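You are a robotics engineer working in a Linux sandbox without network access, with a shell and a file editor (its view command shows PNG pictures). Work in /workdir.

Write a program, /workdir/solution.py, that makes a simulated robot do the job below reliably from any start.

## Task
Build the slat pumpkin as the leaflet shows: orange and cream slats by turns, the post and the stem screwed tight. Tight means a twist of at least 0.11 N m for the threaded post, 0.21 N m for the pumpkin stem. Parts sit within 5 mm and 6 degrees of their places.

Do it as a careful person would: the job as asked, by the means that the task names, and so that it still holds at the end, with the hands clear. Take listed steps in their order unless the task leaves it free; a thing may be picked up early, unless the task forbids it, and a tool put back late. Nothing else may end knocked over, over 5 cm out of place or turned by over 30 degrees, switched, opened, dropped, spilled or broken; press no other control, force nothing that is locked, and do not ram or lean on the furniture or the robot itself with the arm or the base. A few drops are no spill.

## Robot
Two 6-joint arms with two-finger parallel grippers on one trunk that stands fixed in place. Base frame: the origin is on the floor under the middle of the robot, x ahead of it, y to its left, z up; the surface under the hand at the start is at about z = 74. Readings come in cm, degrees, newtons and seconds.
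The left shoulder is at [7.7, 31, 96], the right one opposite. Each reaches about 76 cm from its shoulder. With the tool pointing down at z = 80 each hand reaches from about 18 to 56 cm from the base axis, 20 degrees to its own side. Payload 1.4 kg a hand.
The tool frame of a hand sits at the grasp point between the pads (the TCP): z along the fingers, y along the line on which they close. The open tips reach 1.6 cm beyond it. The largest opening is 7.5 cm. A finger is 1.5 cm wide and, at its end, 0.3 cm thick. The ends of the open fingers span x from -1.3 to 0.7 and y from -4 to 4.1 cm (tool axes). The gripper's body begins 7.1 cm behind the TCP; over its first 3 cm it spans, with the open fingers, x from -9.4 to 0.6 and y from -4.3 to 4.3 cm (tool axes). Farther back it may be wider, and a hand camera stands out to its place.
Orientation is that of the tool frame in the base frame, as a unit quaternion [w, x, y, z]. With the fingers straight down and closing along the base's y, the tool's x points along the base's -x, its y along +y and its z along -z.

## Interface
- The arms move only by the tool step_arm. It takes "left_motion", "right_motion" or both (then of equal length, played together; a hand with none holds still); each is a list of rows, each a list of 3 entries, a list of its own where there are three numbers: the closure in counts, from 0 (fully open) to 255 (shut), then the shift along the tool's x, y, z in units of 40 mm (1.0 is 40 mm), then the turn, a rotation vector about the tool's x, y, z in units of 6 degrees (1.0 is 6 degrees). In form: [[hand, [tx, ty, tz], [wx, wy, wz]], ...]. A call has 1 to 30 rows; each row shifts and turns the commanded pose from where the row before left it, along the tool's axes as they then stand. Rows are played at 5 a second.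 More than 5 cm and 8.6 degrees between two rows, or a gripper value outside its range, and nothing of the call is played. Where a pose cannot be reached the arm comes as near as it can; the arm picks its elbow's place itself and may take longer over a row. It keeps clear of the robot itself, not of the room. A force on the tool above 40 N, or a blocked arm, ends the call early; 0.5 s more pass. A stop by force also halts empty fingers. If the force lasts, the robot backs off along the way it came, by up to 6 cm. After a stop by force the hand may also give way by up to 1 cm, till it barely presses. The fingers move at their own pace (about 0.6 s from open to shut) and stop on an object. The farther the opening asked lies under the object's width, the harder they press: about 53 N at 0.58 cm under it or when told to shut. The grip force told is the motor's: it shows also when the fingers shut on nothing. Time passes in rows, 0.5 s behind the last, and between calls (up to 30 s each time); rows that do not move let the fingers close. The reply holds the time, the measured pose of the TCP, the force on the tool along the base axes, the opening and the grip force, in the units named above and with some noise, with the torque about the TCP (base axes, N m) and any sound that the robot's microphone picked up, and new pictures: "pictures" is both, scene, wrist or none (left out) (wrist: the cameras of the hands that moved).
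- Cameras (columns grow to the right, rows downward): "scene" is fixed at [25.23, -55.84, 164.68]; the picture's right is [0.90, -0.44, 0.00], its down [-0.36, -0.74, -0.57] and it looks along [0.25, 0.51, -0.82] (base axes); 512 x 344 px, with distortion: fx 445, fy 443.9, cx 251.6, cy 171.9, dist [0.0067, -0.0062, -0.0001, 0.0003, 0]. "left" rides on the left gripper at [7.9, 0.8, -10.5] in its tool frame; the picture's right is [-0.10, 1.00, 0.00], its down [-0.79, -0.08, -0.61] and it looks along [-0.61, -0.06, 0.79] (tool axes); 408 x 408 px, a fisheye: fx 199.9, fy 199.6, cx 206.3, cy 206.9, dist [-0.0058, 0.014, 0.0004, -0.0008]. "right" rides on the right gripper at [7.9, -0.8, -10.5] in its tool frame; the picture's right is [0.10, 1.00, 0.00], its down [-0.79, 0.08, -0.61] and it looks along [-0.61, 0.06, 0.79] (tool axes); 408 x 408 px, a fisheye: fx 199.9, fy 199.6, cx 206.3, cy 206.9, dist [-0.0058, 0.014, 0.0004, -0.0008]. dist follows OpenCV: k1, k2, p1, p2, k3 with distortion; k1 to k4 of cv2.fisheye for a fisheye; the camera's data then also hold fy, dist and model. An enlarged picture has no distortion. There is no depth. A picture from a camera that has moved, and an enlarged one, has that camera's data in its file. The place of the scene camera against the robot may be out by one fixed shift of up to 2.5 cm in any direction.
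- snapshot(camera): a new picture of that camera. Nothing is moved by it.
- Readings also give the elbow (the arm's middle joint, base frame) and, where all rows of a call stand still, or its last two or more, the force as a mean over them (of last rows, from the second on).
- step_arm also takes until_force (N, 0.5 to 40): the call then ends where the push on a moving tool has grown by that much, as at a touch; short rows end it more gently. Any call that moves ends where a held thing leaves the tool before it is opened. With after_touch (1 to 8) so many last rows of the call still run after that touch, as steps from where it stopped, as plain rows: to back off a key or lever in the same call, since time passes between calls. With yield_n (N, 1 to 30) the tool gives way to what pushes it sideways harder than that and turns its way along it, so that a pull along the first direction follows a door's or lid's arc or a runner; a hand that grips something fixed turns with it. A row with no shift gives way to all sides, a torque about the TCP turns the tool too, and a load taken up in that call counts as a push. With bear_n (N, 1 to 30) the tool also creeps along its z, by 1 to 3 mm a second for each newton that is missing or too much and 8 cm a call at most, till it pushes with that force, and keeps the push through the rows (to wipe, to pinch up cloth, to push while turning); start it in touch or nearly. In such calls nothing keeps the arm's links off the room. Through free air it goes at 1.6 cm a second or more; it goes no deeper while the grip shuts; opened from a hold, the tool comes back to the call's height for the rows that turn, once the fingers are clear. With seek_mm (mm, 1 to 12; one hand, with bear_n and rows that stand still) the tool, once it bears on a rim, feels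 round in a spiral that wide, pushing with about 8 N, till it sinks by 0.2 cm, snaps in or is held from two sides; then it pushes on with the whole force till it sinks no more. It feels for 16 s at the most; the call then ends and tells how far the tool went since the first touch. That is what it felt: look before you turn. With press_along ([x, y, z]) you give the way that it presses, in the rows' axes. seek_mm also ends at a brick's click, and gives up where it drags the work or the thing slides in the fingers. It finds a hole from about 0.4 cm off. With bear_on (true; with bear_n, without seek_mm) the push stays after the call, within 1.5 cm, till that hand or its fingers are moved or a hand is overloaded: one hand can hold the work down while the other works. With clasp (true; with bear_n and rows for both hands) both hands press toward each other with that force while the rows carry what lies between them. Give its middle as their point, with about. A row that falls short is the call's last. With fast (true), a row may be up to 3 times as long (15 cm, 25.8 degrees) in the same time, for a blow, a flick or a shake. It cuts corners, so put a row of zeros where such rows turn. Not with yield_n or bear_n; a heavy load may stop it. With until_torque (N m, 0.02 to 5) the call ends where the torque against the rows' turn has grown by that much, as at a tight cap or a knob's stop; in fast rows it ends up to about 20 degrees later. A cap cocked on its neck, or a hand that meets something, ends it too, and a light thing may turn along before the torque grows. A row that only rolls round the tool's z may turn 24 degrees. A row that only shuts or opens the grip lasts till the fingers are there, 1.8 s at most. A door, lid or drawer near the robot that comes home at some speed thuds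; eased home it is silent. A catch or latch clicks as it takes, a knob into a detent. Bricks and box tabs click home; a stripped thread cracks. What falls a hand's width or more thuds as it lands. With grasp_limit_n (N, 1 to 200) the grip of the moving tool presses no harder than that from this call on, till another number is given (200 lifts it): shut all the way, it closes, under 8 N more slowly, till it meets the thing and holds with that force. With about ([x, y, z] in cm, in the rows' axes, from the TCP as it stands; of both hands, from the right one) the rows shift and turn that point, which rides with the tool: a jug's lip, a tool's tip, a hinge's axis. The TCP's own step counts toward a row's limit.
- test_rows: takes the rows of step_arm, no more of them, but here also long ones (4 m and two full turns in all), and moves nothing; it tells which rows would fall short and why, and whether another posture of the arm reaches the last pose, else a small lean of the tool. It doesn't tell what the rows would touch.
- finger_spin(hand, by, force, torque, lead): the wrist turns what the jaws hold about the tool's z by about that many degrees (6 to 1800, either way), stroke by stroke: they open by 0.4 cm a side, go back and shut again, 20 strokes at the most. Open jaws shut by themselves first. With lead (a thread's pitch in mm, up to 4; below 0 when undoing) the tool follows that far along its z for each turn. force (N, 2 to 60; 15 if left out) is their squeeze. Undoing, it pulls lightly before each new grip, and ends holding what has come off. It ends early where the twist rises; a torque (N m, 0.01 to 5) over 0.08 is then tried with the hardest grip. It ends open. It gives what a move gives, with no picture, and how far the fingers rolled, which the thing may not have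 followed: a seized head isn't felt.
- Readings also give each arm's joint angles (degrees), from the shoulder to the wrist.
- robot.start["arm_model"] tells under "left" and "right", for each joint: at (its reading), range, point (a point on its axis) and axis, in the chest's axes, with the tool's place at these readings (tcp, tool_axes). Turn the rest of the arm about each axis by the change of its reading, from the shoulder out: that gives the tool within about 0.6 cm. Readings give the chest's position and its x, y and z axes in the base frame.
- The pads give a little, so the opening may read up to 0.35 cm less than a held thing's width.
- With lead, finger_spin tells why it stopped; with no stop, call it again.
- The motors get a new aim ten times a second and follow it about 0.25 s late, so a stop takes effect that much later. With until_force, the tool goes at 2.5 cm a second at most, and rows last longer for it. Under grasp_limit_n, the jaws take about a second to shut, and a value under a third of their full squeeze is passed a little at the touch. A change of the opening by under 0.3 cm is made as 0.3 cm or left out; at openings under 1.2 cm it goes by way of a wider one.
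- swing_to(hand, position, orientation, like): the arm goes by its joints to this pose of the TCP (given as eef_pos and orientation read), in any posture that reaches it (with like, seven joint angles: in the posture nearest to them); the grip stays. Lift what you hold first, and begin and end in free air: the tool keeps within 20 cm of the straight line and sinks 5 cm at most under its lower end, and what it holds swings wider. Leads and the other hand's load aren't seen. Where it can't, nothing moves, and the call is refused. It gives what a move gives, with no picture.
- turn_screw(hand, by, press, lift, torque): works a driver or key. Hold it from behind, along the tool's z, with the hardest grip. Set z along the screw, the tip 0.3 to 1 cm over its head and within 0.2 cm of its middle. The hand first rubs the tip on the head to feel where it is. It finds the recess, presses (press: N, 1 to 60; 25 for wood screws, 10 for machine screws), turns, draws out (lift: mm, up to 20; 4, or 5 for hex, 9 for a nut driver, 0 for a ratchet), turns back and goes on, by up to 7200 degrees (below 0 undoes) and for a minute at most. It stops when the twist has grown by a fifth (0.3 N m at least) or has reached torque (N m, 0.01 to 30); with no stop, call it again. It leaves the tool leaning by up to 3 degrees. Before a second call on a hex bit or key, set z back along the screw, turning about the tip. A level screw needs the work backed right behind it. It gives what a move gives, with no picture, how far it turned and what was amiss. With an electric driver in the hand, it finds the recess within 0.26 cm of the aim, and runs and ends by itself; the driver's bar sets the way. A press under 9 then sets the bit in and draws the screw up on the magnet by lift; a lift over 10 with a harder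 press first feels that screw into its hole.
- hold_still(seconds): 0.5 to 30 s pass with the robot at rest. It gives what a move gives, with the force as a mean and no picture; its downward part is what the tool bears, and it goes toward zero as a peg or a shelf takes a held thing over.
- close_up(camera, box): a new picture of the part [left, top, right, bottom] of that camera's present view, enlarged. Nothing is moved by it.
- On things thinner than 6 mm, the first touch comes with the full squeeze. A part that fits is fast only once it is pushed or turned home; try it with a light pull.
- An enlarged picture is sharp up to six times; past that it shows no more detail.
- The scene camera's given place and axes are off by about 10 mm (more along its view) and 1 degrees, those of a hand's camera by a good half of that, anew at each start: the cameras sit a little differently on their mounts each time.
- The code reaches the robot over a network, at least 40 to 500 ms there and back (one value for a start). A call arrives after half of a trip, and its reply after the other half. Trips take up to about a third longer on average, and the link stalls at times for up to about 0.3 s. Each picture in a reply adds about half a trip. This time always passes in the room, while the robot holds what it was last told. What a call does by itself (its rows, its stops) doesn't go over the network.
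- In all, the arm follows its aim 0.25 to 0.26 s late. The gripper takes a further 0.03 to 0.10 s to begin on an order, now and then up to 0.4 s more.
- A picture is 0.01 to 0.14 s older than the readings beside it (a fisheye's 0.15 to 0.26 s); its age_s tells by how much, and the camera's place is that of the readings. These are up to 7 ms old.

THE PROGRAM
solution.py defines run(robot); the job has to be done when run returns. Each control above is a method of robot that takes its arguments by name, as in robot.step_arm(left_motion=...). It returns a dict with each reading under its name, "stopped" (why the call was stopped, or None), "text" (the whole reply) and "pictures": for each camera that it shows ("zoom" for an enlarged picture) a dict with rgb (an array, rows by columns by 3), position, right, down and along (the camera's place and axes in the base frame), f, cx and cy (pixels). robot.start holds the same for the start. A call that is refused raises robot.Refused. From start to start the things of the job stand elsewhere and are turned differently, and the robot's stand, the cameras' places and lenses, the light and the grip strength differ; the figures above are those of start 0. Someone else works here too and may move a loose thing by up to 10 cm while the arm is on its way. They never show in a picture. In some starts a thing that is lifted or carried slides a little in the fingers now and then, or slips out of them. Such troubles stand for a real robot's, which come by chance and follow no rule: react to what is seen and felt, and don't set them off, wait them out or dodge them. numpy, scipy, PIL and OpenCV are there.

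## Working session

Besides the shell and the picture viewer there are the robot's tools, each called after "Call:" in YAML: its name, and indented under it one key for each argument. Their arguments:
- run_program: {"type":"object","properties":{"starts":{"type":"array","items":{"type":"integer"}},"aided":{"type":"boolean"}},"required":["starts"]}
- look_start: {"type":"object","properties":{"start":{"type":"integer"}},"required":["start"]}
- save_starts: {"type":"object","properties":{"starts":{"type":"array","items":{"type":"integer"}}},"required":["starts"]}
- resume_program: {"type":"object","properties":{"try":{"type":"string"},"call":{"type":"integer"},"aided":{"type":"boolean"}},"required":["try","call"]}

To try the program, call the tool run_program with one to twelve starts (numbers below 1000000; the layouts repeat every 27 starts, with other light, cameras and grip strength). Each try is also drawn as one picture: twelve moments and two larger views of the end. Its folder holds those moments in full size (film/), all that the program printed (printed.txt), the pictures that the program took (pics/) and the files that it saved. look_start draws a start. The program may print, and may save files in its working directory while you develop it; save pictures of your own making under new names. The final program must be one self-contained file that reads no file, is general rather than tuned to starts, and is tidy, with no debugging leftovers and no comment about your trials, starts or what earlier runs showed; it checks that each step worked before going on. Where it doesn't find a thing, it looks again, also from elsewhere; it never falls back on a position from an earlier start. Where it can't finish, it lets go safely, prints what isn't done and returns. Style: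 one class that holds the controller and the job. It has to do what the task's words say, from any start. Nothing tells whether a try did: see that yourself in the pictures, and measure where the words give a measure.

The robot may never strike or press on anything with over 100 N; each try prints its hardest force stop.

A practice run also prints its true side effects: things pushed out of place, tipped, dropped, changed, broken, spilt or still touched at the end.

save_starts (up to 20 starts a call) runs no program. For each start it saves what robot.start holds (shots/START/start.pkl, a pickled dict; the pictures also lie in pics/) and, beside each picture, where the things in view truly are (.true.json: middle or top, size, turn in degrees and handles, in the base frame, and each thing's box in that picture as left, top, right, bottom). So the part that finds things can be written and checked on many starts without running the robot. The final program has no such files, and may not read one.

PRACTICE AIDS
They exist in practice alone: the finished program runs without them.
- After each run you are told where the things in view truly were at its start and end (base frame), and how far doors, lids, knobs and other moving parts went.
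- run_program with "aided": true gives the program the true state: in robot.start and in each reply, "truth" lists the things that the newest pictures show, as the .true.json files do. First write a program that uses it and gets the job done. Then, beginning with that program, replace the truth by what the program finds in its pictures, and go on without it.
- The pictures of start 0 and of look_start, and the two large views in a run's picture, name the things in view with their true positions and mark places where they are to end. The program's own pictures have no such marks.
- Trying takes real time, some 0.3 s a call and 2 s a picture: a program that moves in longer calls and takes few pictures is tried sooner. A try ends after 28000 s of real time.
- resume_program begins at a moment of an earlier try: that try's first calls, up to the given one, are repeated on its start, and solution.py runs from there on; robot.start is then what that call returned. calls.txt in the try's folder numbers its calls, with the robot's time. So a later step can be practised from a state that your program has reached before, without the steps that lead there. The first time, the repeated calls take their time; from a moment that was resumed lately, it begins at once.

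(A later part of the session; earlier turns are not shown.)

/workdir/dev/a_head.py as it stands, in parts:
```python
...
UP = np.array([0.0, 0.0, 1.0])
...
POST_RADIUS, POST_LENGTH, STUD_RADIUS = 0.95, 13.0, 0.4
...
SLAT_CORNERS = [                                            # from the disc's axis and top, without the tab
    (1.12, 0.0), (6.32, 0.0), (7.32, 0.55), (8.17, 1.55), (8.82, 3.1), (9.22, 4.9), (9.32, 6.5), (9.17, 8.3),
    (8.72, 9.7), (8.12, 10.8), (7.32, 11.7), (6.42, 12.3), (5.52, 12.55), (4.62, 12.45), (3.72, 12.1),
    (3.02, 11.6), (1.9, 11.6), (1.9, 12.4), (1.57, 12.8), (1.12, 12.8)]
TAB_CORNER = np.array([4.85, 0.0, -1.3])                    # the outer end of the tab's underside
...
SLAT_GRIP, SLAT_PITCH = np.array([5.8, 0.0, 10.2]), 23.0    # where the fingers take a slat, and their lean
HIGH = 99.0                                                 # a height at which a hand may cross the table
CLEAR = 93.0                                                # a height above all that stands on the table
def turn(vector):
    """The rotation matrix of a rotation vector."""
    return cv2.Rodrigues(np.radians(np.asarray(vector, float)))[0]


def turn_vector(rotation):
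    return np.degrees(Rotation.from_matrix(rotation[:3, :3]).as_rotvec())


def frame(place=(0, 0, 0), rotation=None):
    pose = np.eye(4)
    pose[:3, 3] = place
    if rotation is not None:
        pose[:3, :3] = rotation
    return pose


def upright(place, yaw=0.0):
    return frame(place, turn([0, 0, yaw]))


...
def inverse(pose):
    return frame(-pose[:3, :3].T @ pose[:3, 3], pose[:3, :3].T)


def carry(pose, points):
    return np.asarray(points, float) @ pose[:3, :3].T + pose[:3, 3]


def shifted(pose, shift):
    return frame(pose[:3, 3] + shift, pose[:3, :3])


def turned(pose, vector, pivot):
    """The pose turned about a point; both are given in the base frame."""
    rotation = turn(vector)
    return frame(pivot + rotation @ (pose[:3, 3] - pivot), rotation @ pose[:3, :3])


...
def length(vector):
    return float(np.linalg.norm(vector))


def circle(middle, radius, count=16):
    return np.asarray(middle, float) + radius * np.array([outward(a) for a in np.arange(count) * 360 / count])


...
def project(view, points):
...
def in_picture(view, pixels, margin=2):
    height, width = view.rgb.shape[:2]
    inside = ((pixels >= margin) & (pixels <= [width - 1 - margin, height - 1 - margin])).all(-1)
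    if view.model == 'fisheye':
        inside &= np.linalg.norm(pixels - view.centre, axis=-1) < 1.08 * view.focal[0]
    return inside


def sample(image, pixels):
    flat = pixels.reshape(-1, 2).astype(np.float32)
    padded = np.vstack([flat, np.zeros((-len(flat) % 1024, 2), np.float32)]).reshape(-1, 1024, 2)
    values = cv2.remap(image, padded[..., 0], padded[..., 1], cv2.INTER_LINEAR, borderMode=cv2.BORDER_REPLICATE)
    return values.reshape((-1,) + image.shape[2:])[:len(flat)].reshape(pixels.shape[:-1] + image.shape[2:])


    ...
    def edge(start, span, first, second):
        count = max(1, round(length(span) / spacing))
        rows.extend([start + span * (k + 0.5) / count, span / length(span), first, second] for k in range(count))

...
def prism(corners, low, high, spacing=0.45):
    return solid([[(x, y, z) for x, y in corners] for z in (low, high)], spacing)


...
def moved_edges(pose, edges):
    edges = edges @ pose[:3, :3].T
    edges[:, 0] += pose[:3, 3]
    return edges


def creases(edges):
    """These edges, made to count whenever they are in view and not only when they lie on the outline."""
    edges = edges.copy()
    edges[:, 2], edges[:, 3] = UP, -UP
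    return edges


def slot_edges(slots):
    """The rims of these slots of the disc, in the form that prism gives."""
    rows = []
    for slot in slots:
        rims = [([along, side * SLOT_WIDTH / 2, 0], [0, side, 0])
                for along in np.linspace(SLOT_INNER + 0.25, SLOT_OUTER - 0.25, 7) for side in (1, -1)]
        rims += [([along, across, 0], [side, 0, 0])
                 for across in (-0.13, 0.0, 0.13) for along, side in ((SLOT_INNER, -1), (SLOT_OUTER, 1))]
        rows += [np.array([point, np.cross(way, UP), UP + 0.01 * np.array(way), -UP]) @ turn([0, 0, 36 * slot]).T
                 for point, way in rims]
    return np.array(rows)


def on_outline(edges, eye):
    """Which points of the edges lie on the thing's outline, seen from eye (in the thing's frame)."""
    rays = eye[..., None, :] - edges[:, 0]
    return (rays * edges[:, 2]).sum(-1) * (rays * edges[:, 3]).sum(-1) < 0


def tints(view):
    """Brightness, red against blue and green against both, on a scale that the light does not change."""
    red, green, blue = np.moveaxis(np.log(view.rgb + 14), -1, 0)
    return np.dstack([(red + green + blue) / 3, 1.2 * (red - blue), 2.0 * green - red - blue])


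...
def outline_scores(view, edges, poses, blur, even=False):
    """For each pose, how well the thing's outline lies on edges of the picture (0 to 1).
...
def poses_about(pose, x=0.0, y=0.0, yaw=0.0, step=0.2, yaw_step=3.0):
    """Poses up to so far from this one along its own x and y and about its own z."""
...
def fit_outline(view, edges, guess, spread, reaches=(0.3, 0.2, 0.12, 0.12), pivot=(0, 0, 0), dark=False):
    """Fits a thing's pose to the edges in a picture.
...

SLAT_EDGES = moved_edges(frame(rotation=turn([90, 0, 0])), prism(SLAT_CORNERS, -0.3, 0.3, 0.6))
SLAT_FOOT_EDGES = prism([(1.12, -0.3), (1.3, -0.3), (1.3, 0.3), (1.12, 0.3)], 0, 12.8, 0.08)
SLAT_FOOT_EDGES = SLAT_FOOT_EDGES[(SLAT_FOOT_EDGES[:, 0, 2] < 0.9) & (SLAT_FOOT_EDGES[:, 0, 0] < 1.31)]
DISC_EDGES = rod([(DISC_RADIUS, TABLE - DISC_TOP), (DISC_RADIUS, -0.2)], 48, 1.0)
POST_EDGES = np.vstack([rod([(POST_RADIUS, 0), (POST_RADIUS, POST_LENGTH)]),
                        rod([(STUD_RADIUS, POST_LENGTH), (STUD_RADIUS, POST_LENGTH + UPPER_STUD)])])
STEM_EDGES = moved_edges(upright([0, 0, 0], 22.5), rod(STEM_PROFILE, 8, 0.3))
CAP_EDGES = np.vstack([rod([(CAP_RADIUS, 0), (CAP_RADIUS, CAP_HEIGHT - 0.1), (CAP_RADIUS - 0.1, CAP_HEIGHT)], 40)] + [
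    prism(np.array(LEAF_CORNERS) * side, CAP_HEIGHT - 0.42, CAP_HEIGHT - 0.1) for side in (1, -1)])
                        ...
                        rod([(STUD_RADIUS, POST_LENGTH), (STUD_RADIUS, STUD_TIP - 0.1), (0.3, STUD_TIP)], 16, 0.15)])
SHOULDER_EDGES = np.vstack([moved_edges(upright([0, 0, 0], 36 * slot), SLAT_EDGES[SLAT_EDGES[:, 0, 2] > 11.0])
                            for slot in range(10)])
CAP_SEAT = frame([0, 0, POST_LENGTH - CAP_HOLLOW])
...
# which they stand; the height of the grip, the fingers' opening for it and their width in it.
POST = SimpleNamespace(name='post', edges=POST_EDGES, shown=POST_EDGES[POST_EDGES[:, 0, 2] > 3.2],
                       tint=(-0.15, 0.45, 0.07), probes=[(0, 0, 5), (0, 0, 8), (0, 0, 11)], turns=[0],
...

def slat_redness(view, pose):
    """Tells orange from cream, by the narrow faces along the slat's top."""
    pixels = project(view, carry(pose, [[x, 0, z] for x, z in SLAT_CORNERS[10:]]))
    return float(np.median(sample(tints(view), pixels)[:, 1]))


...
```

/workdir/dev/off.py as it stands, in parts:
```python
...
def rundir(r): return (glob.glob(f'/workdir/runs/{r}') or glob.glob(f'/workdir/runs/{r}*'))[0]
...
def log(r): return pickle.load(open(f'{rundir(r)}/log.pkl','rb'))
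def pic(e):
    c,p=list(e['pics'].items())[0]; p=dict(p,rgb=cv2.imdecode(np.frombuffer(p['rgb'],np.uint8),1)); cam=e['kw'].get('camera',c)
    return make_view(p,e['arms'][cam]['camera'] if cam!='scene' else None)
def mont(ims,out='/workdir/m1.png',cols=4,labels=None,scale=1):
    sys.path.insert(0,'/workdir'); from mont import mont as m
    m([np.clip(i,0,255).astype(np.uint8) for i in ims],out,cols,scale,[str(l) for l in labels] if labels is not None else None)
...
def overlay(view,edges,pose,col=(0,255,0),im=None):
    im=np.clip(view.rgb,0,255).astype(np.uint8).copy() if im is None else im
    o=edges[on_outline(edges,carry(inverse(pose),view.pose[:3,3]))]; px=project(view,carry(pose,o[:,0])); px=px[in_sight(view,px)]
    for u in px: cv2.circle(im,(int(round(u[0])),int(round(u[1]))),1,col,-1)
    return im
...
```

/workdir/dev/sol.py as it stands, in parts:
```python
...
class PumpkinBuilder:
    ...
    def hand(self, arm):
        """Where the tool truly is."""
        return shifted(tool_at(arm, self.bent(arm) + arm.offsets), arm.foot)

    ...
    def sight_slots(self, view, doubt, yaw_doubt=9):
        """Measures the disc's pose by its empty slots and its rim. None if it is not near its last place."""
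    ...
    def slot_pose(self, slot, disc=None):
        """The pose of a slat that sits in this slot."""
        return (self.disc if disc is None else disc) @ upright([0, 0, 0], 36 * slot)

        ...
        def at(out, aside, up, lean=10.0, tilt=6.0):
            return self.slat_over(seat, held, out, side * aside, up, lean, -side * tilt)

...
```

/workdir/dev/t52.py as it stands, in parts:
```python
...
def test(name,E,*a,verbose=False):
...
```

View /workdir/m1.png

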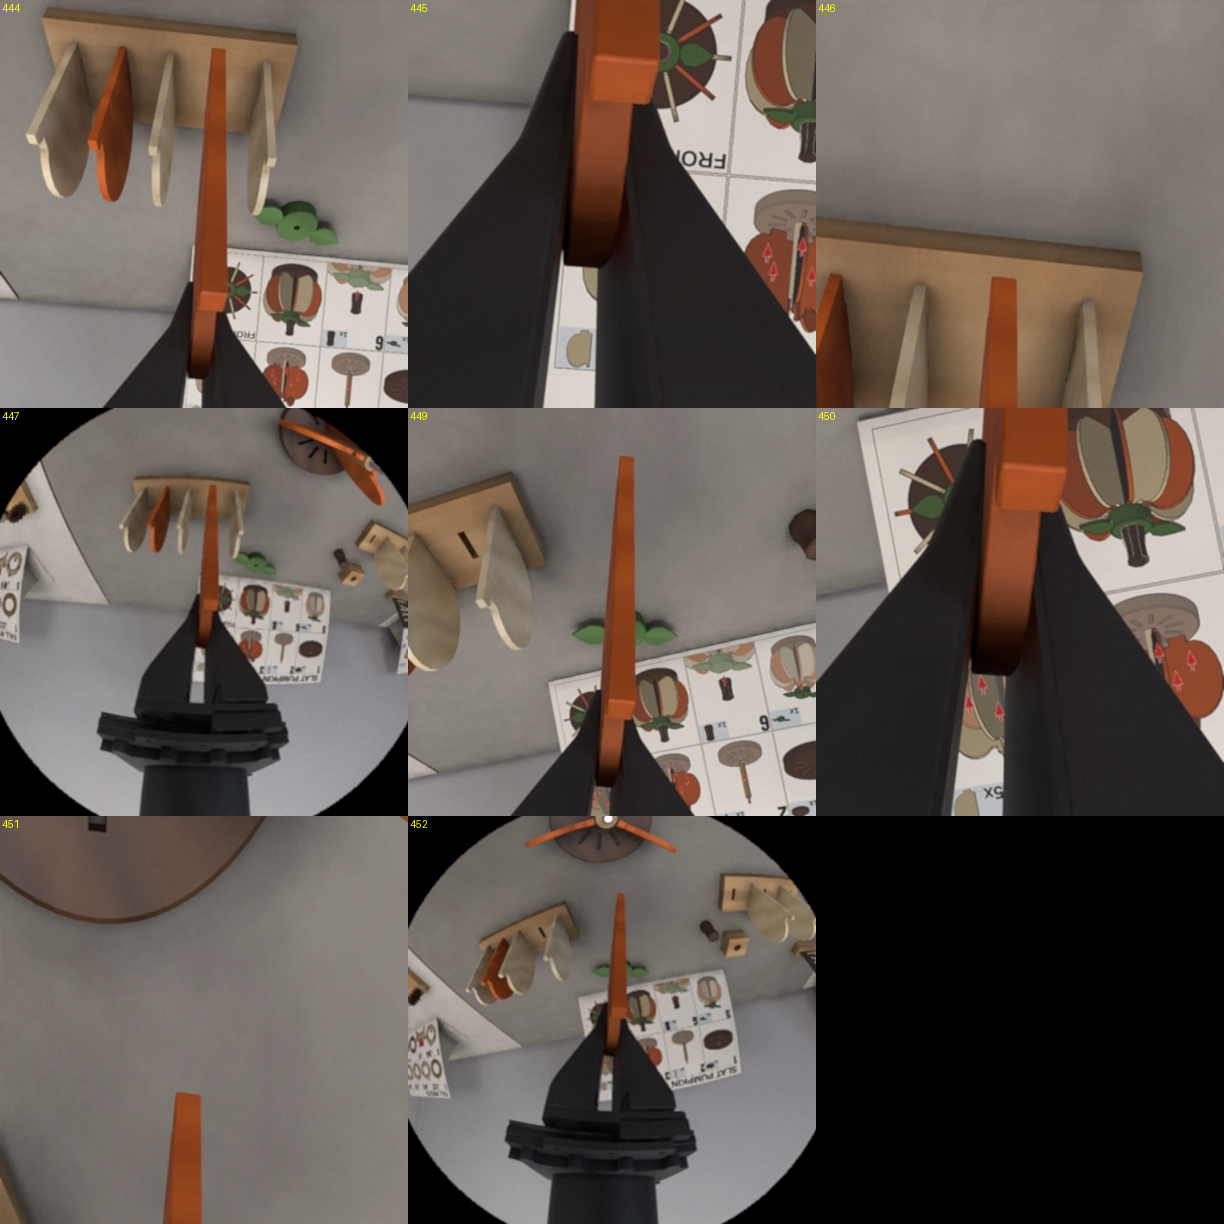

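```bash
cd /workdir/dev; cp -r /workdir/dev /workdir/dev_bak_031 2>/dev/null; python3 - <<'E'
import re
s=open('a_head.py').read()
old=s[s.index("SLAT_FOOT_EDGES = prism"):s.index("DISC_EDGES = rod")]
new='''DISC_EDGES_PLACEHOLDER'''
s=s.replace(old,'''HORN_CORNERS = [(1.12, -0.3), (1.57, -0.3), (1.57, 0.3), (1.12, 0.3)]
SLAT_END_EDGES = np.vstack([cut(prism(HORN_CORNERS, 0, 12.8, 0.03), high=0.6, front=1.3),
                            creases(cut(prism(HORN_CORNERS, 0, 12.8, 0.12), low=12.79))])
''')
s=s.replace('''def creases(edges):''','''def cut(edges, low=-np.inf, high=np.inf, front=np.inf):
    """The edges between two heights that lie behind the x given as front."""
    x, _, z = edges[:, 0].T
    return edges[(z > low) & (z < high) & (x < front)]


def creases(edges):''')
s=s.replace('''STEM_EDGES = moved''','''POST_RIM_EDGES = creases(cut(POST_EDGES, POST_LENGTH - 0.01, POST_LENGTH + 0.01, front=-0.45))
STEM_EDGES = moved''')
s=s.replace("SLAT_EDGES[SLAT_EDGES[:, 0, 2] > 11.0])\n                            for slot in range(10)])","cut(SLAT_EDGES, 11.0)) for slot in range(10)])")
s=s.replace("shown=POST_EDGES[POST_EDGES[:, 0, 2] > 3.2]","shown=cut(POST_EDGES, 3.2)")
s=s.replace('''def slat_redness(''','''def track_held(view, hand, edges, held, twists=(0,), spread=(0.3, 0.3, 0.3, 1, 1, 4)):
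    """Measures how a thing that hangs upright has slid and turned between the pads, from its last pose held.

    twists are the turns about its own axis from which the fit sets out. Gives its pose in the tool's frame.
    """
    tcp, across = hand[:3, 3], hand[:3, 1]
    slides = np.array(np.meshgrid(np.arange(-0.6, 0.61, 0.15), np.arange(-1.5, 0.71, 0.1), np.arange(-10.0, 11)))
    slides = slides.reshape(3, -1).T
    leaning = {lean: turned(hand @ held, lean * across, tcp) for lean in set(slides[:, 2])}
    poses = np.array([shifted(leaning[lean], x * np.cross(across, UP) + z * UP) for x, z, lean in slides])
    guess = poses[(outline_scores(view, edges, poses, 0.08, even=True) - np.abs(slides) @ SLIDE_COST).argmax()]
    fits = [fit_outline(view, edges, guess @ upright([0, 0, 0], twist), spread, (0.25, 0.15, 0.1, 0.08),
                        pivot=carry(inverse(guess), tcp)) for twist in twists]
    pose, share, _ = fits[outline_scores(view, edges, [fit[0] for fit in fits], 0.05, even=True).argmax()]
    return inverse(hand) @ pose if share > 0.4 else held


def slat_redness(''')
s=s.replace('''HIGH = 99.0 ''','''SLIDE_COST = np.array([0.15, 0.06, 0.012])                  # against a slide ahead, one downward and a turn
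HIGH = 99.0 ''')
open('a_head.py','w').write(s)
E
cat [a-y]_*.py > sol.py; cat > t56.py <<'E'
from off import *
L={e['n']:e for e in log('032')}; held=at('031_start16',443).held; name=at('031_start16',443).busy.name
ims=[]; rng=np.random.default_rng(0)
for n in (444,449):
    e=L[n]; v=pic(e); hand=e['arms'][name]['hand']
    for k in range(5):
        h0=held if k==0 else inverse(hand)@shifted(turned(hand@held,hand[:3,1]*rng.uniform(-4,4),hand[:3,3]),[rng.uniform(-.3,.3),0,rng.uniform(-.6,.3)])
        h=track_held(v,hand,SLAT_END_EDGES,h0,spread=[0.15,0.15,0.2,0.6,1,0.2]); D=inverse(held)@h
        print(n,h is not h0,'tab',carry(D,TAB_CORNER)-TAB_CORNER,'grip',carry(D,SLAT_GRIP)-SLAT_GRIP,turn_vector(D))
        if k==0:
            im=overlay(v,SLAT_END_EDGES,hand@held,(255,0,0)); ims.append(overlay(v,SLAT_END_EDGES,hand@h,im=im))
    C=np.array([5.22,0,5.75]); P=hand@held
    for k in (n-1,n,n+3):
        ts=[t for t in L.get(k,e)['reply'].get('truth') or [] if 'slat' in t['name']]
        if ts: t=min(ts,key=lambda t:length(np.array(t['centre'])-carry(P,C))); print(k,carry(inverse(P),t['centre'])-C,t['tilt'],'fit',carry(D,C)-C,np.degrees(np.arccos((hand@h)[2,2])))
mont(ims,cols=2,scale=1.5)
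E
python3 t56.py
```

```text
444 True tab [ 0.95 -0.01 -0.45] grip [-0.01  0.01 -0.42] [-0.07 -4.77 -0.  ]
444 True tab [ 0.96 -0.01 -0.51] grip [ 0.05  0.01 -0.47] [-0.1  -4.53 -0.01]
444 True tab [ 0.96 -0.01 -0.5 ] grip [ 0.03  0.01 -0.46] [-0.09 -4.59 -0.  ]
444 True tab [ 0.94 -0.01 -0.45] grip [-0.02  0.01 -0.41] [-0.06 -4.8  -0.  ]
444 True tab [ 0.98 -0.   -0.58] grip [ 0.12  0.02 -0.54] [-0.13 -4.26 -0.01]
443 [ 0.51  0.37 -0.45] 5 fit [ 0.45  0.01 -0.57] 3.881395671231376
444 [ 0.51  0.37 -0.45] 5 fit [ 0.45  0.01 -0.57] 3.881395671231376
447 [ 0.51  0.37 -0.45] 5 fit [ 0.45  0.01 -0.57] 3.881395671231376
449 True tab [ 0.95  0.01 -0.45] grip [-0.01 -0.06 -0.41] [ 0.37 -4.77  0.02]
449 True tab [ 0.34 -0.06  0.5 ] grip [ 0.13 -0.04  0.52] [-0.08 -1.08  0.  ]
449 True tab [ 0.96  0.   -0.52] grip [ 0.06 -0.   -0.48] [ 0.02 -4.49  0.  ]
449 True tab [ 0.91  0.   -0.3 ] grip [-0.17 -0.07 -0.26] [ 0.35 -5.35  0.03]
449 True tab [ 1.01  0.02 -0.55] grip [-0.05 -0.07 -0.51] [ 0.42 -5.29  0.03]
448 [ 0.43  0.43 -0.56] 7 fit [ 0.36 -0.04 -0.54] 7.716784274716908
449 [ 0.43  0.43 -0.56] 7 fit [ 0.36 -0.04 -0.54] 7.716784274716908
452 [ 0.43  0.43 -0.56] 7 fit [ 0.36 -0.04 -0.54] 7.716784274716908
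```

View /workdir/m1.png

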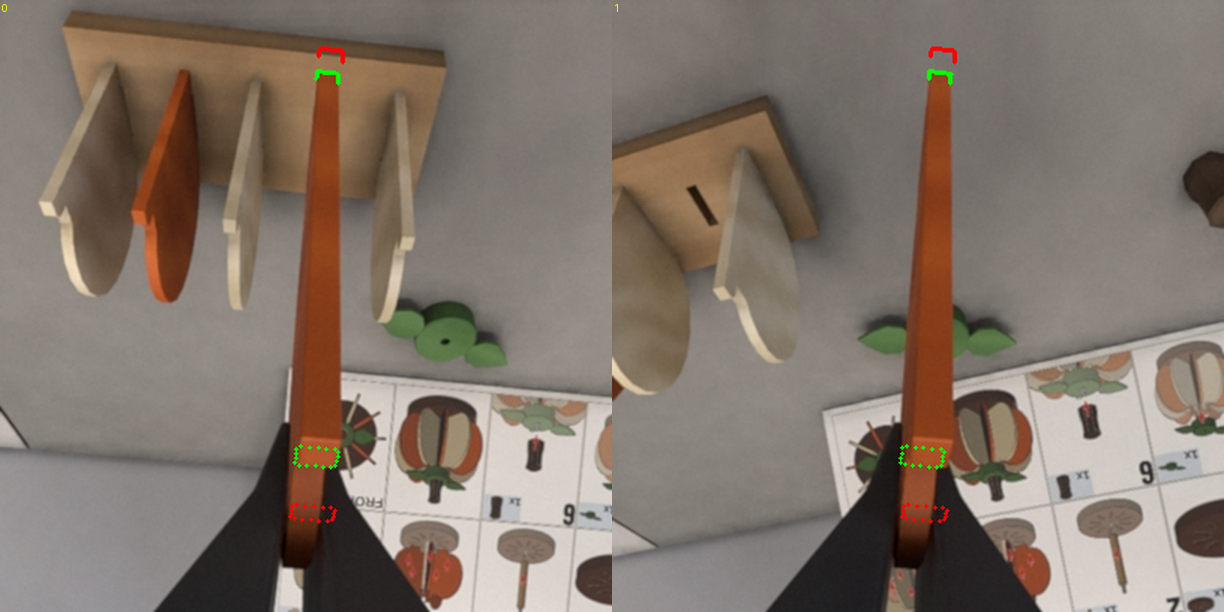

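```bash
cd /workdir/dev; cat > t57.py <<'E'
from off import *
# rectify set slats into their own plane, from check_slat pictures
ims=[];lab=[]
for r in ('030_start2','031_start1'):
    L={e['n']:e for e in log(r)}
    for l in open(rundir(r)+'/out.txt'):
        if '] INSERT' in l and 'True' in l:
            n0=int(l.split()[0][1:]); ns=[k for k in L if k>n0 and L[k]['control']=='close_up']; n=ns[0]; b=at(r,n); v=pic(L[n])
            if len(b.filled) not in (2,3,4): continue
            p=b.sight_slots(v,3.0); v.hidden[:]=0
            for s in b.filled:
                P=b.slot_pose(s,p); eye=carry(inverse(P),v.pose[:3,3])
                if abs(eye[1])<6: continue
                P=fit_outline(v,SLAT_EDGES,P,[0.3,0.3,0.2,1,1,2],pivot=(5,0,0))[0]
                x,z=np.meshgrid(np.arange(0,5,0.0125),np.arange(14.5,9.5,-0.0125)); y=0.3*np.sign(eye[1])
                im=sample(v.rgb,project(v,carry(P,np.dstack([x,0*x+y,z])))); im=np.clip(im*1.4,0,255).astype(np.uint8).copy()
                for a,c in SLAT_CORNERS: cv2.circle(im,(int(a*80),int((14.5-c)*80)),2,(0,255,0),-1)
                ims.append(im); lab.append(f'{n} {s} {eye.round(0)}')
mont(ims[:8],cols=4,labels=lab[:8],scale=0.8)
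E
python3 t57.py
```

```text
(no output)
```

View /workdir/m1.png

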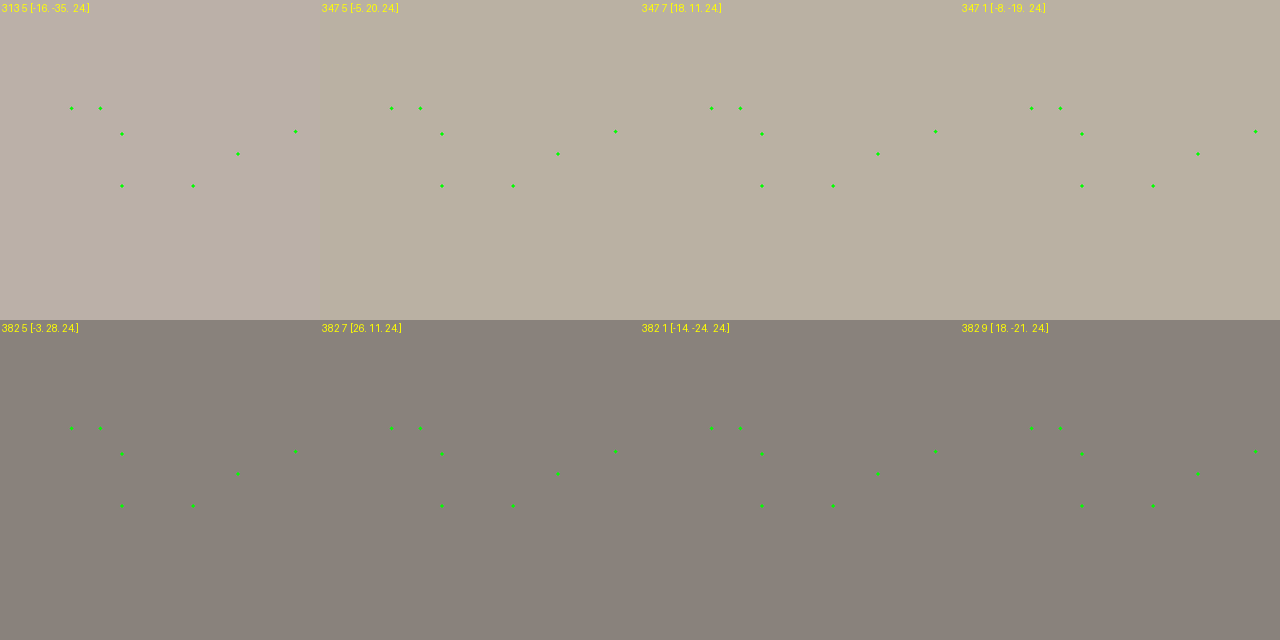

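```bash
cd /workdir/dev; sed -i "s/('030_start2','031_start1')/('031_start1','031_start19')/" t57.py; python3 t57.py
```

```text
Traceback (most recent call last):
  File "/workdir/dev/t57.py", line 19, in <module>
    mont(ims[:8],cols=4,labels=lab[:8],scale=0.8)
    ~~~~^^^^^^^^^^^^^^^^^^^^^^^^^^^^^^^^^^^^^^^^^
  File "/workdir/dev/off.py", line 14, in mont
    m([np.clip(i,0,255).astype(np.uint8) for i in ims],out,cols,scale,[str(l) for l in labels] if labels is not None else None)
    ~^^^^^^^^^^^^^^^^^^^^^^^^^^^^^^^^^^^^^^^^^^^^^^^^^^^^^^^^^^^^^^^^^^^^^^^^^^^^^^^^^^^^^^^^^^^^^^^^^^^^^^^^^^^^^^^^^^^^^^^^^^
  File "/workdir/mont.py", line 6, in mont
    w=max(i.width for i in ims);h=max(i.height for i in ims)
ValueError: max() iterable argument is empty
```

View /workdir/m1.png

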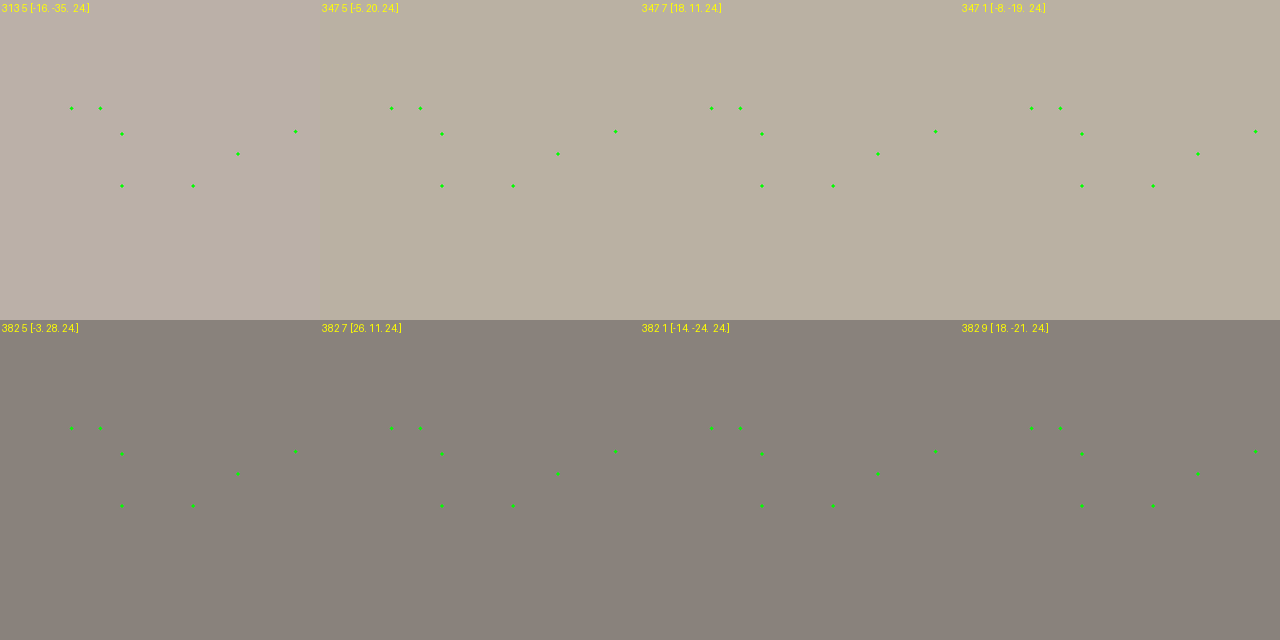

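```bash
cd /workdir/dev; cat > t57.py <<'E'
from off import *
ims=[];lab=[]
L={e['n']:e for e in log('032')}; b=at('032',444)
for n in (444,449):
    v=pic(L[n])
    for s in b.racked:
        P=s.pose; eye=carry(inverse(P),v.pose[:3,3])
        if abs(eye[1])<6 or not in_picture(v,project(v,carry(P,[[1.5,0,12.8]])),20).all(): continue
        ps=poses_about(P,1,1); P=ps[outline_scores(v,SLAT_EDGES,ps,0.1).argmax()]
        P=fit_outline(v,SLAT_EDGES,P,[0.3,0.3,0.2,1,1,2],pivot=(5,0,0))[0]
        x,z=np.meshgrid(np.arange(0,5,0.0125),np.arange(14.5,9.5,-0.0125)); y=0.3*np.sign(eye[1])
        im=sample(v.rgb,project(v,carry(P,np.dstack([x,0*x+y,z])))); im=np.clip(im*1.2,0,255).astype(np.uint8).copy()
        for a,c in SLAT_CORNERS: cv2.circle(im,(int(a*80),int((14.5-c)*80)),2,(0,255,0),-1)
        ims.append(im); lab.append(f'{n} {eye.round(0)}')
mont(ims[:4],cols=4,labels=lab[:4],scale=0.8)
E
python3 t57.py
```

```text
(no output)
```

View /workdir/m1.png

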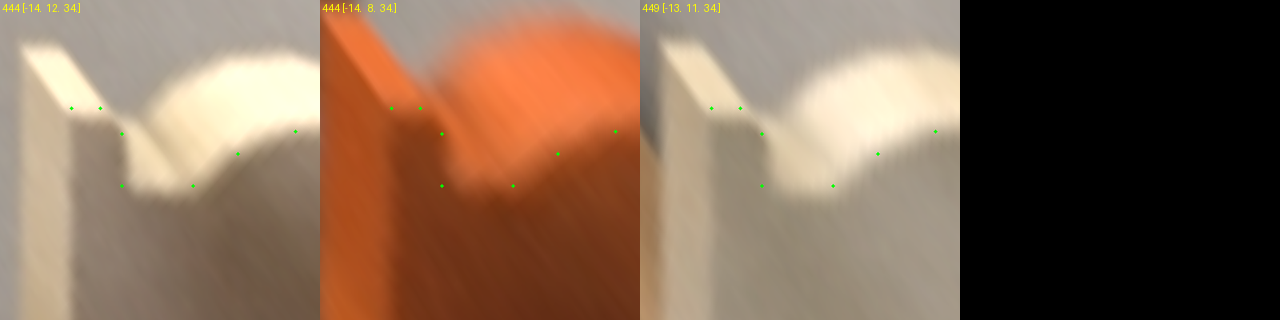

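```bash
cd /workdir/dev; sed -i 's/(1.9, 11.6), (1.9, 12.4), (1.57, 12.8), (1.12, 12.8)\]/(1.97, 11.6), (1.97, 12.5), (1.75, 12.8), (1.12, 12.8)]/; s/(1.57, -0.3), (1.57, 0.3)/(1.75, -0.3), (1.75, 0.3)/' a_head.py; cat [a-y]_*.py > sol.py; sed -i 's/range(5)/range(8)/' t56.py; time python3 t56.py; cat > t58.py <<'E'
import t52
from t52 import *
import sol
def sight(view,hand,part,E,held,twists,cost):
    sol.SLIDE_COST[:]=cost
    return track_held(view,hand,E,held,twists)
t52.sight=sight
for cost in ([0.15,0.06,0.012],[0.06,0.06,0.015]):
    test('post',np.vstack([POST_EDGES,POST_RIM_EDGES]),(0,),cost)
    test('stem',STEM_EDGES,(0,-11.25,11.25,22.5),cost)
    test('cap',CAP_EDGES,(0,-8,8),cost)
E
time python3 t58.py
```

```text
444 True tab [ 0.97 -0.01 -0.41] grip [-0.18  0.01 -0.38] [-0.09 -5.7  -0.  ]
444 True tab [ 1.04 -0.   -0.66] grip [ 0.06  0.04 -0.62] [-0.23 -4.88 -0.02]
444 True tab [ 1.07  0.   -0.75] grip [ 0.14  0.06 -0.71] [-0.27 -4.59 -0.02]
444 True tab [ 1.02 -0.   -0.58] grip [-0.02  0.03 -0.54] [-0.18 -5.15 -0.01]
444 True tab [ 1.09  0.   -0.81] grip [ 0.21  0.06 -0.78] [-0.3  -4.37 -0.02]
444 True tab [ 0.94 -0.01 -0.29] grip [-0.29 -0.   -0.26] [-0.03 -6.1  -0.  ]
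444 True tab [ 1.08  0.   -0.78] grip [ 0.18  0.06 -0.74] [-0.28 -4.48 -0.02]
444 True tab [ 1.01 -0.   -0.54] grip [-0.05  0.03 -0.51] [-0.16 -5.27 -0.01]
443 [ 0.51  0.37 -0.45] 5 fit [ 0.36  0.02 -0.54] 4.854322146095481
444 [ 0.51  0.37 -0.45] 5 fit [ 0.36  0.02 -0.54] 4.854322146095481
447 [ 0.51  0.37 -0.45] 5 fit [ 0.36  0.02 -0.54] 4.854322146095481
449 True tab [ 0.54 -0.03 -0.09] grip [ 0.58 -0.02 -0.09] [-0.05  0.21  0.01]
449 True tab [ 0.95 -0.   -0.35] grip [-0.24 -0.   -0.31] [-0.02 -5.93 -0.  ]
449 True tab [ 0.51 -0.04 -0.  ] grip [ 0.52 -0.03 -0.  ] [-0.05  0.02  0.01]
449 True tab [ 0.95 -0.   -0.34] grip [-0.25 -0.   -0.31] [-0.01 -5.95 -0.  ]
449 True tab [ 0.92  0.   -0.23] grip [-0.35 -0.07 -0.2 ] [ 0.38 -6.31  0.03]
449 True tab [ 0.87 -0.01 -0.44] grip [ 0.21 -0.01 -0.41] [ 0.02 -3.27 -0.  ]
449 True tab [ 0.97  0.02 -0.81] grip [ 0.59 -0.05 -0.79] [ 0.35 -1.86  0.01]
449 True tab [ 0.95  0.01 -0.33] grip [-0.25 -0.07 -0.3 ] [ 0.38 -5.98  0.03]
448 [ 0.43  0.43 -0.56] 7 fit [ 0.21 -0.04 -0.33] 7.82811202838318
449 [ 0.43  0.43 -0.56] 7 fit [ 0.21 -0.04 -0.33] 7.82811202838318
452 [ 0.43  0.43 -0.56] 7 fit [ 0.21 -0.04 -0.33] 7.82811202838318
post ((0,), [0.15, 0.06, 0.012]) mean [-0.01 -0.01 -0.08] sd [0.11 0.05 0.09] max [0.38 0.1  0.34]
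stem ((0, -11.25, 11.25, 22.5), [0.15, 0.06, 0.012]) mean [-0.1   0.04  0.06] sd [0.07 0.07 0.06] max [0.18 0.15 0.24]
cap ((0, -8, 8), [0.15, 0.06, 0.012]) mean [-0.04 -0.02  0.03] sd [0.07 0.04 0.07] max [0.19 0.08 0.14]
post ((0,), [0.06, 0.06, 0.015]) mean [-0.02 -0.01 -0.07] sd [0.12 0.05 0.1 ] max [0.38 0.1  0.4 ]
stem ((0, -11.25, 11.25, 22.5), [0.06, 0.06, 0.015]) mean [-0.07  0.04  0.05] sd [0.07 0.07 0.06] max [0.16 0.18 0.21]
cap ((0, -8, 8), [0.06, 0.06, 0.015]) mean [-0.04 -0.02  0.02] sd [0.07 0.04 0.07] max [0.19 0.08 0.14]
real	0m6.286s
user	0m7.832s
sys	0m0.556s

real	1m26.130s
user	1m22.424s
sys	0m3.859s
```

```bash
cd /workdir/dev; cat > t59.py <<'E'
from off import *
L={e['n']:e for e in log('032')}; held=at('031_start16',443).held; name=at('031_start16',443).busy.name
for n in (449,):
    e=L[n]; view=pic(e); hand=e['arms'][name]['hand']; edges=SLAT_END_EDGES
    tcp, across = hand[:3, 3], hand[:3, 1]
    slides = np.array(np.meshgrid(np.arange(-0.6, 0.61, 0.15), np.arange(-1.5, 0.71, 0.1), np.arange(-10.0, 11))).reshape(3, -1).T
    leaning = {lean: turned(hand @ held, lean * across, tcp) for lean in set(slides[:, 2])}
    poses = np.array([shifted(leaning[lean], x * np.cross(across, UP) + z * UP) for x, z, lean in slides])
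    sc=outline_scores(view, edges, poses, 0.08, even=True); c=np.abs(slides)@SLIDE_COST
    sf=outline_scores(view, cut(edges,high=2), poses, 0.08, even=True); sh=outline_scores(view, cut(edges,low=2), poses, 0.08, even=True)
    for k in np.argsort(c-sc)[:12]: print(slides[k],sc[k].round(2),c[k].round(2),sf[k].round(2),sh[k].round(2))
    print()
    for k in np.argsort(c-(sf+sh)/2)[:6]: print(slides[k],sc[k].round(2),c[k].round(2),sf[k].round(2),sh[k].round(2))
    o=edges[on_outline(edges,carry(inverse(hand@held),view.pose[:3,3]))]; print(len(edges),len(o),(o[:,0,2]<2).sum(),(abs(o[:,1,1])>0.9).sum())
E
python3 t59.py
```

```text
[ 0.6 -0.1  0. ] 0.68 0.1 0.78 0.5
[-0.15 -0.4  -6.  ] 0.69 0.12 0.77 0.59
[ 0.6 -0.2  0. ] 0.67 0.1 0.81 0.47
[ 0.3 -0.5 -3. ] 0.68 0.11 0.77 0.58
[ 0.  -0.2 -4. ] 0.63 0.06 0.77 0.46
[-0.45  0.   -7.  ] 0.72 0.15 0.79 0.62
[-0.15  0.   -5.  ] 0.64 0.08 0.79 0.43
[ 0.15 -0.3  -4.  ] 0.64 0.09 0.72 0.53
[ 0.45 -0.1  -1.  ] 0.64 0.09 0.8 0.38
[-0.3 -0.2 -6. ] 0.68 0.13 0.76 0.59
[0.6 0.1 1. ] 0.65 0.11 0.79 0.38
[ 0.  -0.5 -5. ] 0.63 0.09 0.77 0.47

[-0.15 -0.4  -6.  ] 0.69 0.12 0.77 0.59
[ 0.3 -0.5 -3. ] 0.68 0.11 0.77 0.58
[-0.45  0.   -7.  ] 0.72 0.15 0.79 0.62
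[ 0.  -0.2 -4. ] 0.63 0.06 0.77 0.46
[-0.3 -0.2 -6. ] 0.68 0.13 0.76 0.59
[ 0.6 -0.1  0. ] 0.68 0.1 0.78 0.5
92 66 46 30
```

```bash
cd /workdir/dev; cat > t60.py <<'E'
from off import *
L={e['n']:e for e in log('032')}; held=at('031_start16',443).held; name=at('031_start16',443).busy.name
ims=[]
for n in (445,450):
    e=L[n]; v=pic(e); hand=e['arms'][name]['hand']
    im=np.clip(v.rgb*1.3,0,255).astype(np.uint8).copy()
    for (x,z,lean),col in (((0,-0.45,-5),(0,255,0)),((-0.15,-0.4,-6),(0,255,255))):
        P=shifted(turned(hand@held,lean*hand[:3,1],hand[:3,3]),x*np.cross(hand[:3,1],UP)+z*UP)
        E=moved_edges(frame(rotation=turn([90, 0, 0])), prism(SLAT_CORNERS, -0.3, 0.3, 0.1)); E=E[(abs(E[:,1,1])>0.9)&(E[:,0,0]>3)]
        overlay(v,np.vstack([SLAT_END_EDGES,E]),P,col,im)
    ims.append(im)
    c=int(project(v,carry(P,[1.4,0,12.8]))[0]); print(tints(v)[30:130:4,c-10:c+10].mean(1).T.round(2))
mont(ims,cols=2,scale=1.3)
E
python3 t60.py
```

```text
[[ 4.27  4.27  4.28  4.28  4.28  4.28  4.29  4.65  4.67  4.59  4.59  4.6   4.6   4.6   4.6   4.59  4.58  4.57  4.54  4.53  4.53  4.53  4.53  4.52  4.52]
 [ 1.58  1.59  1.59  1.59  1.58  1.59  1.62  1.31  1.32  1.43  1.43  1.43  1.44  1.46  1.47  1.49  1.49  1.49  1.29  1.12  1.15  1.14  1.15  1.16  1.14]
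 [-0.06 -0.03 -0.03 -0.04 -0.03 -0.03 -0.04 -0.17 -0.18 -0.14 -0.13 -0.12 -0.11 -0.1  -0.09 -0.08 -0.08 -0.08 -0.15 -0.2  -0.19 -0.19 -0.19 -0.2  -0.2 ]]
[[ 4.33  4.33  4.33  4.34  4.33  4.33  4.37  4.71  4.61  4.57  4.58  4.59  4.59  4.57  4.56  4.55  4.55  4.54  4.52  4.53  4.54  4.53  4.55  4.57  4.58]
 [ 1.6   1.59  1.6   1.6   1.61  1.6   1.6   1.29  1.44  1.52  1.53  1.53  1.53  1.54  1.56  1.56  1.56  1.56  1.31  1.16  1.15  1.15  1.14  1.15  1.15]
 [-0.03 -0.04 -0.02 -0.02 -0.02 -0.04 -0.05 -0.18 -0.14 -0.09 -0.08 -0.07 -0.06 -0.06 -0.04 -0.03 -0.04 -0.04 -0.13 -0.17 -0.18 -0.19 -0.18 -0.18 -0.18]]
```

View /workdir/m1.png

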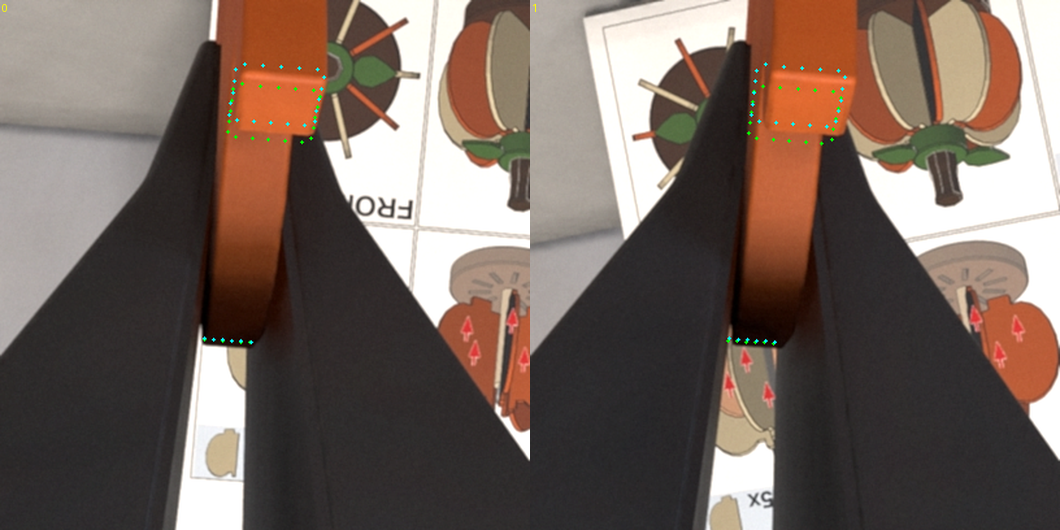

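```bash
cd /workdir/dev; python3 - <<'E'
s=open('a_head.py').read()
old=s[s.index("HORN_CORNERS = "):s.index("DISC_EDGES = rod")]
s=s.replace(old,'''HORN_CORNERS = [(1.12, -0.3), (1.75, -0.3), (1.75, 0.3), (1.12, 0.3)]
HELD_SLAT_EDGES = np.vstack([                               # its foot, its horn's top and its shoulder
    cut(prism(HORN_CORNERS, 0, 12.8, 0.03), high=0.6, front=1.3),
    creases(cut(prism(HORN_CORNERS, 0, 12.8, 0.1), low=12.79)),
    [edge for edge in cut(slat_edges(0.08), low=12.0) if edge[0, 0] > 3 and abs(edge[1, 1]) > 0.9]])
''')
s=s.replace("SLAT_EDGES = moved_edges(frame(rotation=turn([90, 0, 0])), prism(SLAT_CORNERS, -0.3, 0.3, 0.6))","SLAT_EDGES = slat_edges(0.6)")
s=s.replace('''def slot_edges(slots):''','''def slat_edges(spacing):
    return moved_edges(frame(rotation=turn([90, 0, 0])), prism(SLAT_CORNERS, -0.3, 0.3, spacing))


def slot_edges(slots):''')
old=s[s.index("    guess = poses[(outline_scores(view, edges, poses, 0.08"):s.index("def slat_redness(")]
s=s.replace(old,'''    costs = np.abs(slides) @ SLIDE_COST
    best = np.repeat(np.argsort(costs - outline_scores(view, edges, poses, 0.1, even=True))[:4], len(twists))
    fits = [fit_outline(view, edges, poses[index] @ upright([0, 0, 0], twist), spread, (0.25, 0.15, 0.1, 0.08),
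                        pivot=carry(inverse(poses[index]), tcp)) for index, twist in zip(best, 4 * twists)]
    scores = outline_scores(view, edges, [fit[0] for fit in fits], 0.05, even=True)
    pose, share, _ = fits[(scores - costs[best]).argmax()]
    return inverse(hand) @ pose if share > 0.4 else held


''')
open('a_head.py','w').write(s)
E
cat [a-y]_*.py > sol.py; sed -i 's/SLAT_END_EDGES/HELD_SLAT_EDGES/g' t56.py; python3 t56.py; sed -i 's/,\[0.06,0.06,0.015\]):/,):/' t58.py;  time python3 t58.py
```

```text
444 True tab [ 0.96 -0.01 -0.37] grip [-0.21  0.01 -0.33] [-0.06 -5.82 -0.  ]
444 True tab [ 0.96 -0.01 -0.37] grip [-0.22  0.01 -0.33] [-0.06 -5.84 -0.  ]
444 True tab [ 0.96 -0.01 -0.38] grip [-0.2   0.01 -0.35] [-0.07 -5.76 -0.  ]
444 True tab [ 0.96 -0.01 -0.38] grip [-0.21  0.01 -0.34] [-0.07 -5.8  -0.  ]
444 True tab [ 0.96 -0.01 -0.4 ] grip [-0.17  0.01 -0.37] [-0.08 -5.62 -0.  ]
444 True tab [ 0.96 -0.01 -0.36] grip [-0.23  0.   -0.33] [-0.06 -5.87 -0.01]
444 True tab [ 0.96 -0.01 -0.39] grip [-0.19  0.01 -0.35] [-0.07 -5.71 -0.  ]
444 True tab [ 0.96 -0.01 -0.37] grip [-0.22  0.01 -0.33] [-0.06 -5.83 -0.  ]
443 [ 0.51  0.37 -0.45] 5 fit [ 0.24  0.   -0.37] 5.3785429738718165
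444 [ 0.51  0.37 -0.45] 5 fit [ 0.24  0.   -0.37] 5.3785429738718165
447 [ 0.51  0.37 -0.45] 5 fit [ 0.24  0.   -0.37] 5.3785429738718165
449 True tab [ 0.9   0.01 -0.57] grip [ 0.34 -0.09 -0.54] [ 0.5  -2.78  0.02]
449 True tab [ 0.9   0.01 -0.57] grip [ 0.34 -0.05 -0.54] [ 0.31 -2.78  0.01]
449 True tab [ 0.26 -0.06  0.42] grip [ 0.51 -0.06  0.4 ] [0.01 1.27 0.01]
449 True tab [ 0.96 -0.   -0.36] grip [-0.23  0.   -0.33] [-0.03 -5.88 -0.01]
449 True tab [ 0.91  0.01 -0.56] grip [ 0.33 -0.09 -0.53] [ 0.51 -2.87  0.02]
449 True tab [ 0.9  -0.   -0.57] grip [ 0.34 -0.01 -0.53] [ 0.02 -2.8  -0.01]
449 True tab [ 0.96 -0.   -0.37] grip [-0.21  0.   -0.33] [-0.03 -5.84 -0.  ]
449 True tab [ 0.9   0.01 -0.57] grip [ 0.35 -0.05 -0.54] [ 0.31 -2.76  0.01]
448 [ 0.43  0.43 -0.56] 7 fit [ 0.56 -0.03 -0.56] 7.578759779535375
449 [ 0.43  0.43 -0.56] 7 fit [ 0.56 -0.03 -0.56] 7.578759779535375
452 [ 0.43  0.43 -0.56] 7 fit [ 0.56 -0.03 -0.56] 7.578759779535375
post ((0,), [0.15, 0.06, 0.012]) mean [ 0.   -0.01 -0.08] sd [0.09 0.05 0.08] max [0.3  0.1  0.38]
stem ((0, -11.25, 11.25, 22.5), [0.15, 0.06, 0.012]) mean [-0.09  0.05  0.06] sd [0.07 0.07 0.06] max [0.18 0.18 0.24]
cap ((0, -8, 8), [0.15, 0.06, 0.012]) mean [-0.05 -0.02  0.03] sd [0.08 0.04 0.07] max [0.21 0.08 0.14]
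real	0m50.129s
user	0m47.501s
sys	0m2.662s
```

```bash
cd /workdir/dev; python3 - <<'E'
s=open('a_head.py').read()
s=s.replace('''    tcp, across = hand[:3, 3], hand[:3, 1]
''','''    tcp, across = hand[:3, 3], hand[:3, 1]
    ahead = np.cross(across, UP) / length(across[:2])
    upward = np.cross(ahead, across)
''').replace("x * np.cross(across, UP) + z * UP) for x, z, lean","x * ahead + z * upward) for x, z, lean")
open('a_head.py','w').write(s)
E
cat [a-y]_*.py > sol.py; sed -i 's/\[rng.uniform(-.3,.3),0,rng.uniform(-.6,.3)\]/hand[:3,0]*rng.uniform(-.3,.3)+hand[:3,2]*rng.uniform(-.3,.6)/' t56.py; python3 t56.py
```

```text
444 True tab [ 0.96 -0.01 -0.37] grip [-0.21  0.01 -0.33] [-0.06 -5.82 -0.  ]
444 True tab [ 0.96 -0.01 -0.37] grip [-0.22  0.   -0.33] [-0.06 -5.83 -0.  ]
444 True tab [ 0.96 -0.01 -0.37] grip [-0.21  0.01 -0.34] [-0.07 -5.81 -0.  ]
444 True tab [ 0.96 -0.01 -0.37] grip [-0.22  0.01 -0.33] [-0.06 -5.83 -0.  ]
444 True tab [ 0.96 -0.01 -0.36] grip [-0.23  0.   -0.32] [-0.06 -5.88 -0.01]
444 True tab [ 0.9   0.01 -0.57] grip [ 0.35 -0.06 -0.54] [ 0.32 -2.76  0.02]
444 True tab [ 0.96 -0.01 -0.37] grip [-0.22  0.   -0.33] [-0.06 -5.85 -0.  ]
444 True tab [ 0.96 -0.01 -0.37] grip [-0.22  0.   -0.33] [-0.06 -5.84 -0.01]
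443 [ 0.51  0.37 -0.45] 5 fit [ 0.24 -0.   -0.37] 5.388551984372596
444 [ 0.51  0.37 -0.45] 5 fit [ 0.24 -0.   -0.37] 5.388551984372596
447 [ 0.51  0.37 -0.45] 5 fit [ 0.24 -0.   -0.37] 5.388551984372596
449 True tab [ 0.96 -0.   -0.37] grip [-0.22  0.   -0.33] [-0.04 -5.84 -0.  ]
449 True tab [ 0.96 -0.   -0.37] grip [-0.21  0.   -0.33] [-0.04 -5.84 -0.  ]
449 True tab [ 0.9  -0.   -0.57] grip [ 0.35 -0.   -0.54] [ 0.02 -2.77  0.  ]
449 True tab [ 0.96 -0.   -0.37] grip [-0.22  0.   -0.33] [-0.03 -5.87 -0.01]
449 True tab [ 0.96 -0.   -0.37] grip [-0.22  0.   -0.33] [-0.03 -5.86 -0.  ]
449 True tab [ 0.96 -0.   -0.37] grip [-0.22  0.   -0.33] [-0.03 -5.85 -0.  ]
449 True tab [ 0.96 -0.   -0.37] grip [-0.22  0.   -0.33] [-0.03 -5.84 -0.  ]
449 True tab [ 0.96 -0.   -0.37] grip [-0.22  0.   -0.33] [-0.03 -5.86 -0.  ]
448 [ 0.43  0.43 -0.56] 7 fit [ 0.24 -0.   -0.37] 7.394508673571958
449 [ 0.43  0.43 -0.56] 7 fit [ 0.24 -0.   -0.37] 7.394508673571958
452 [ 0.43  0.43 -0.56] 7 fit [ 0.24 -0.   -0.37] 7.394508673571958
```

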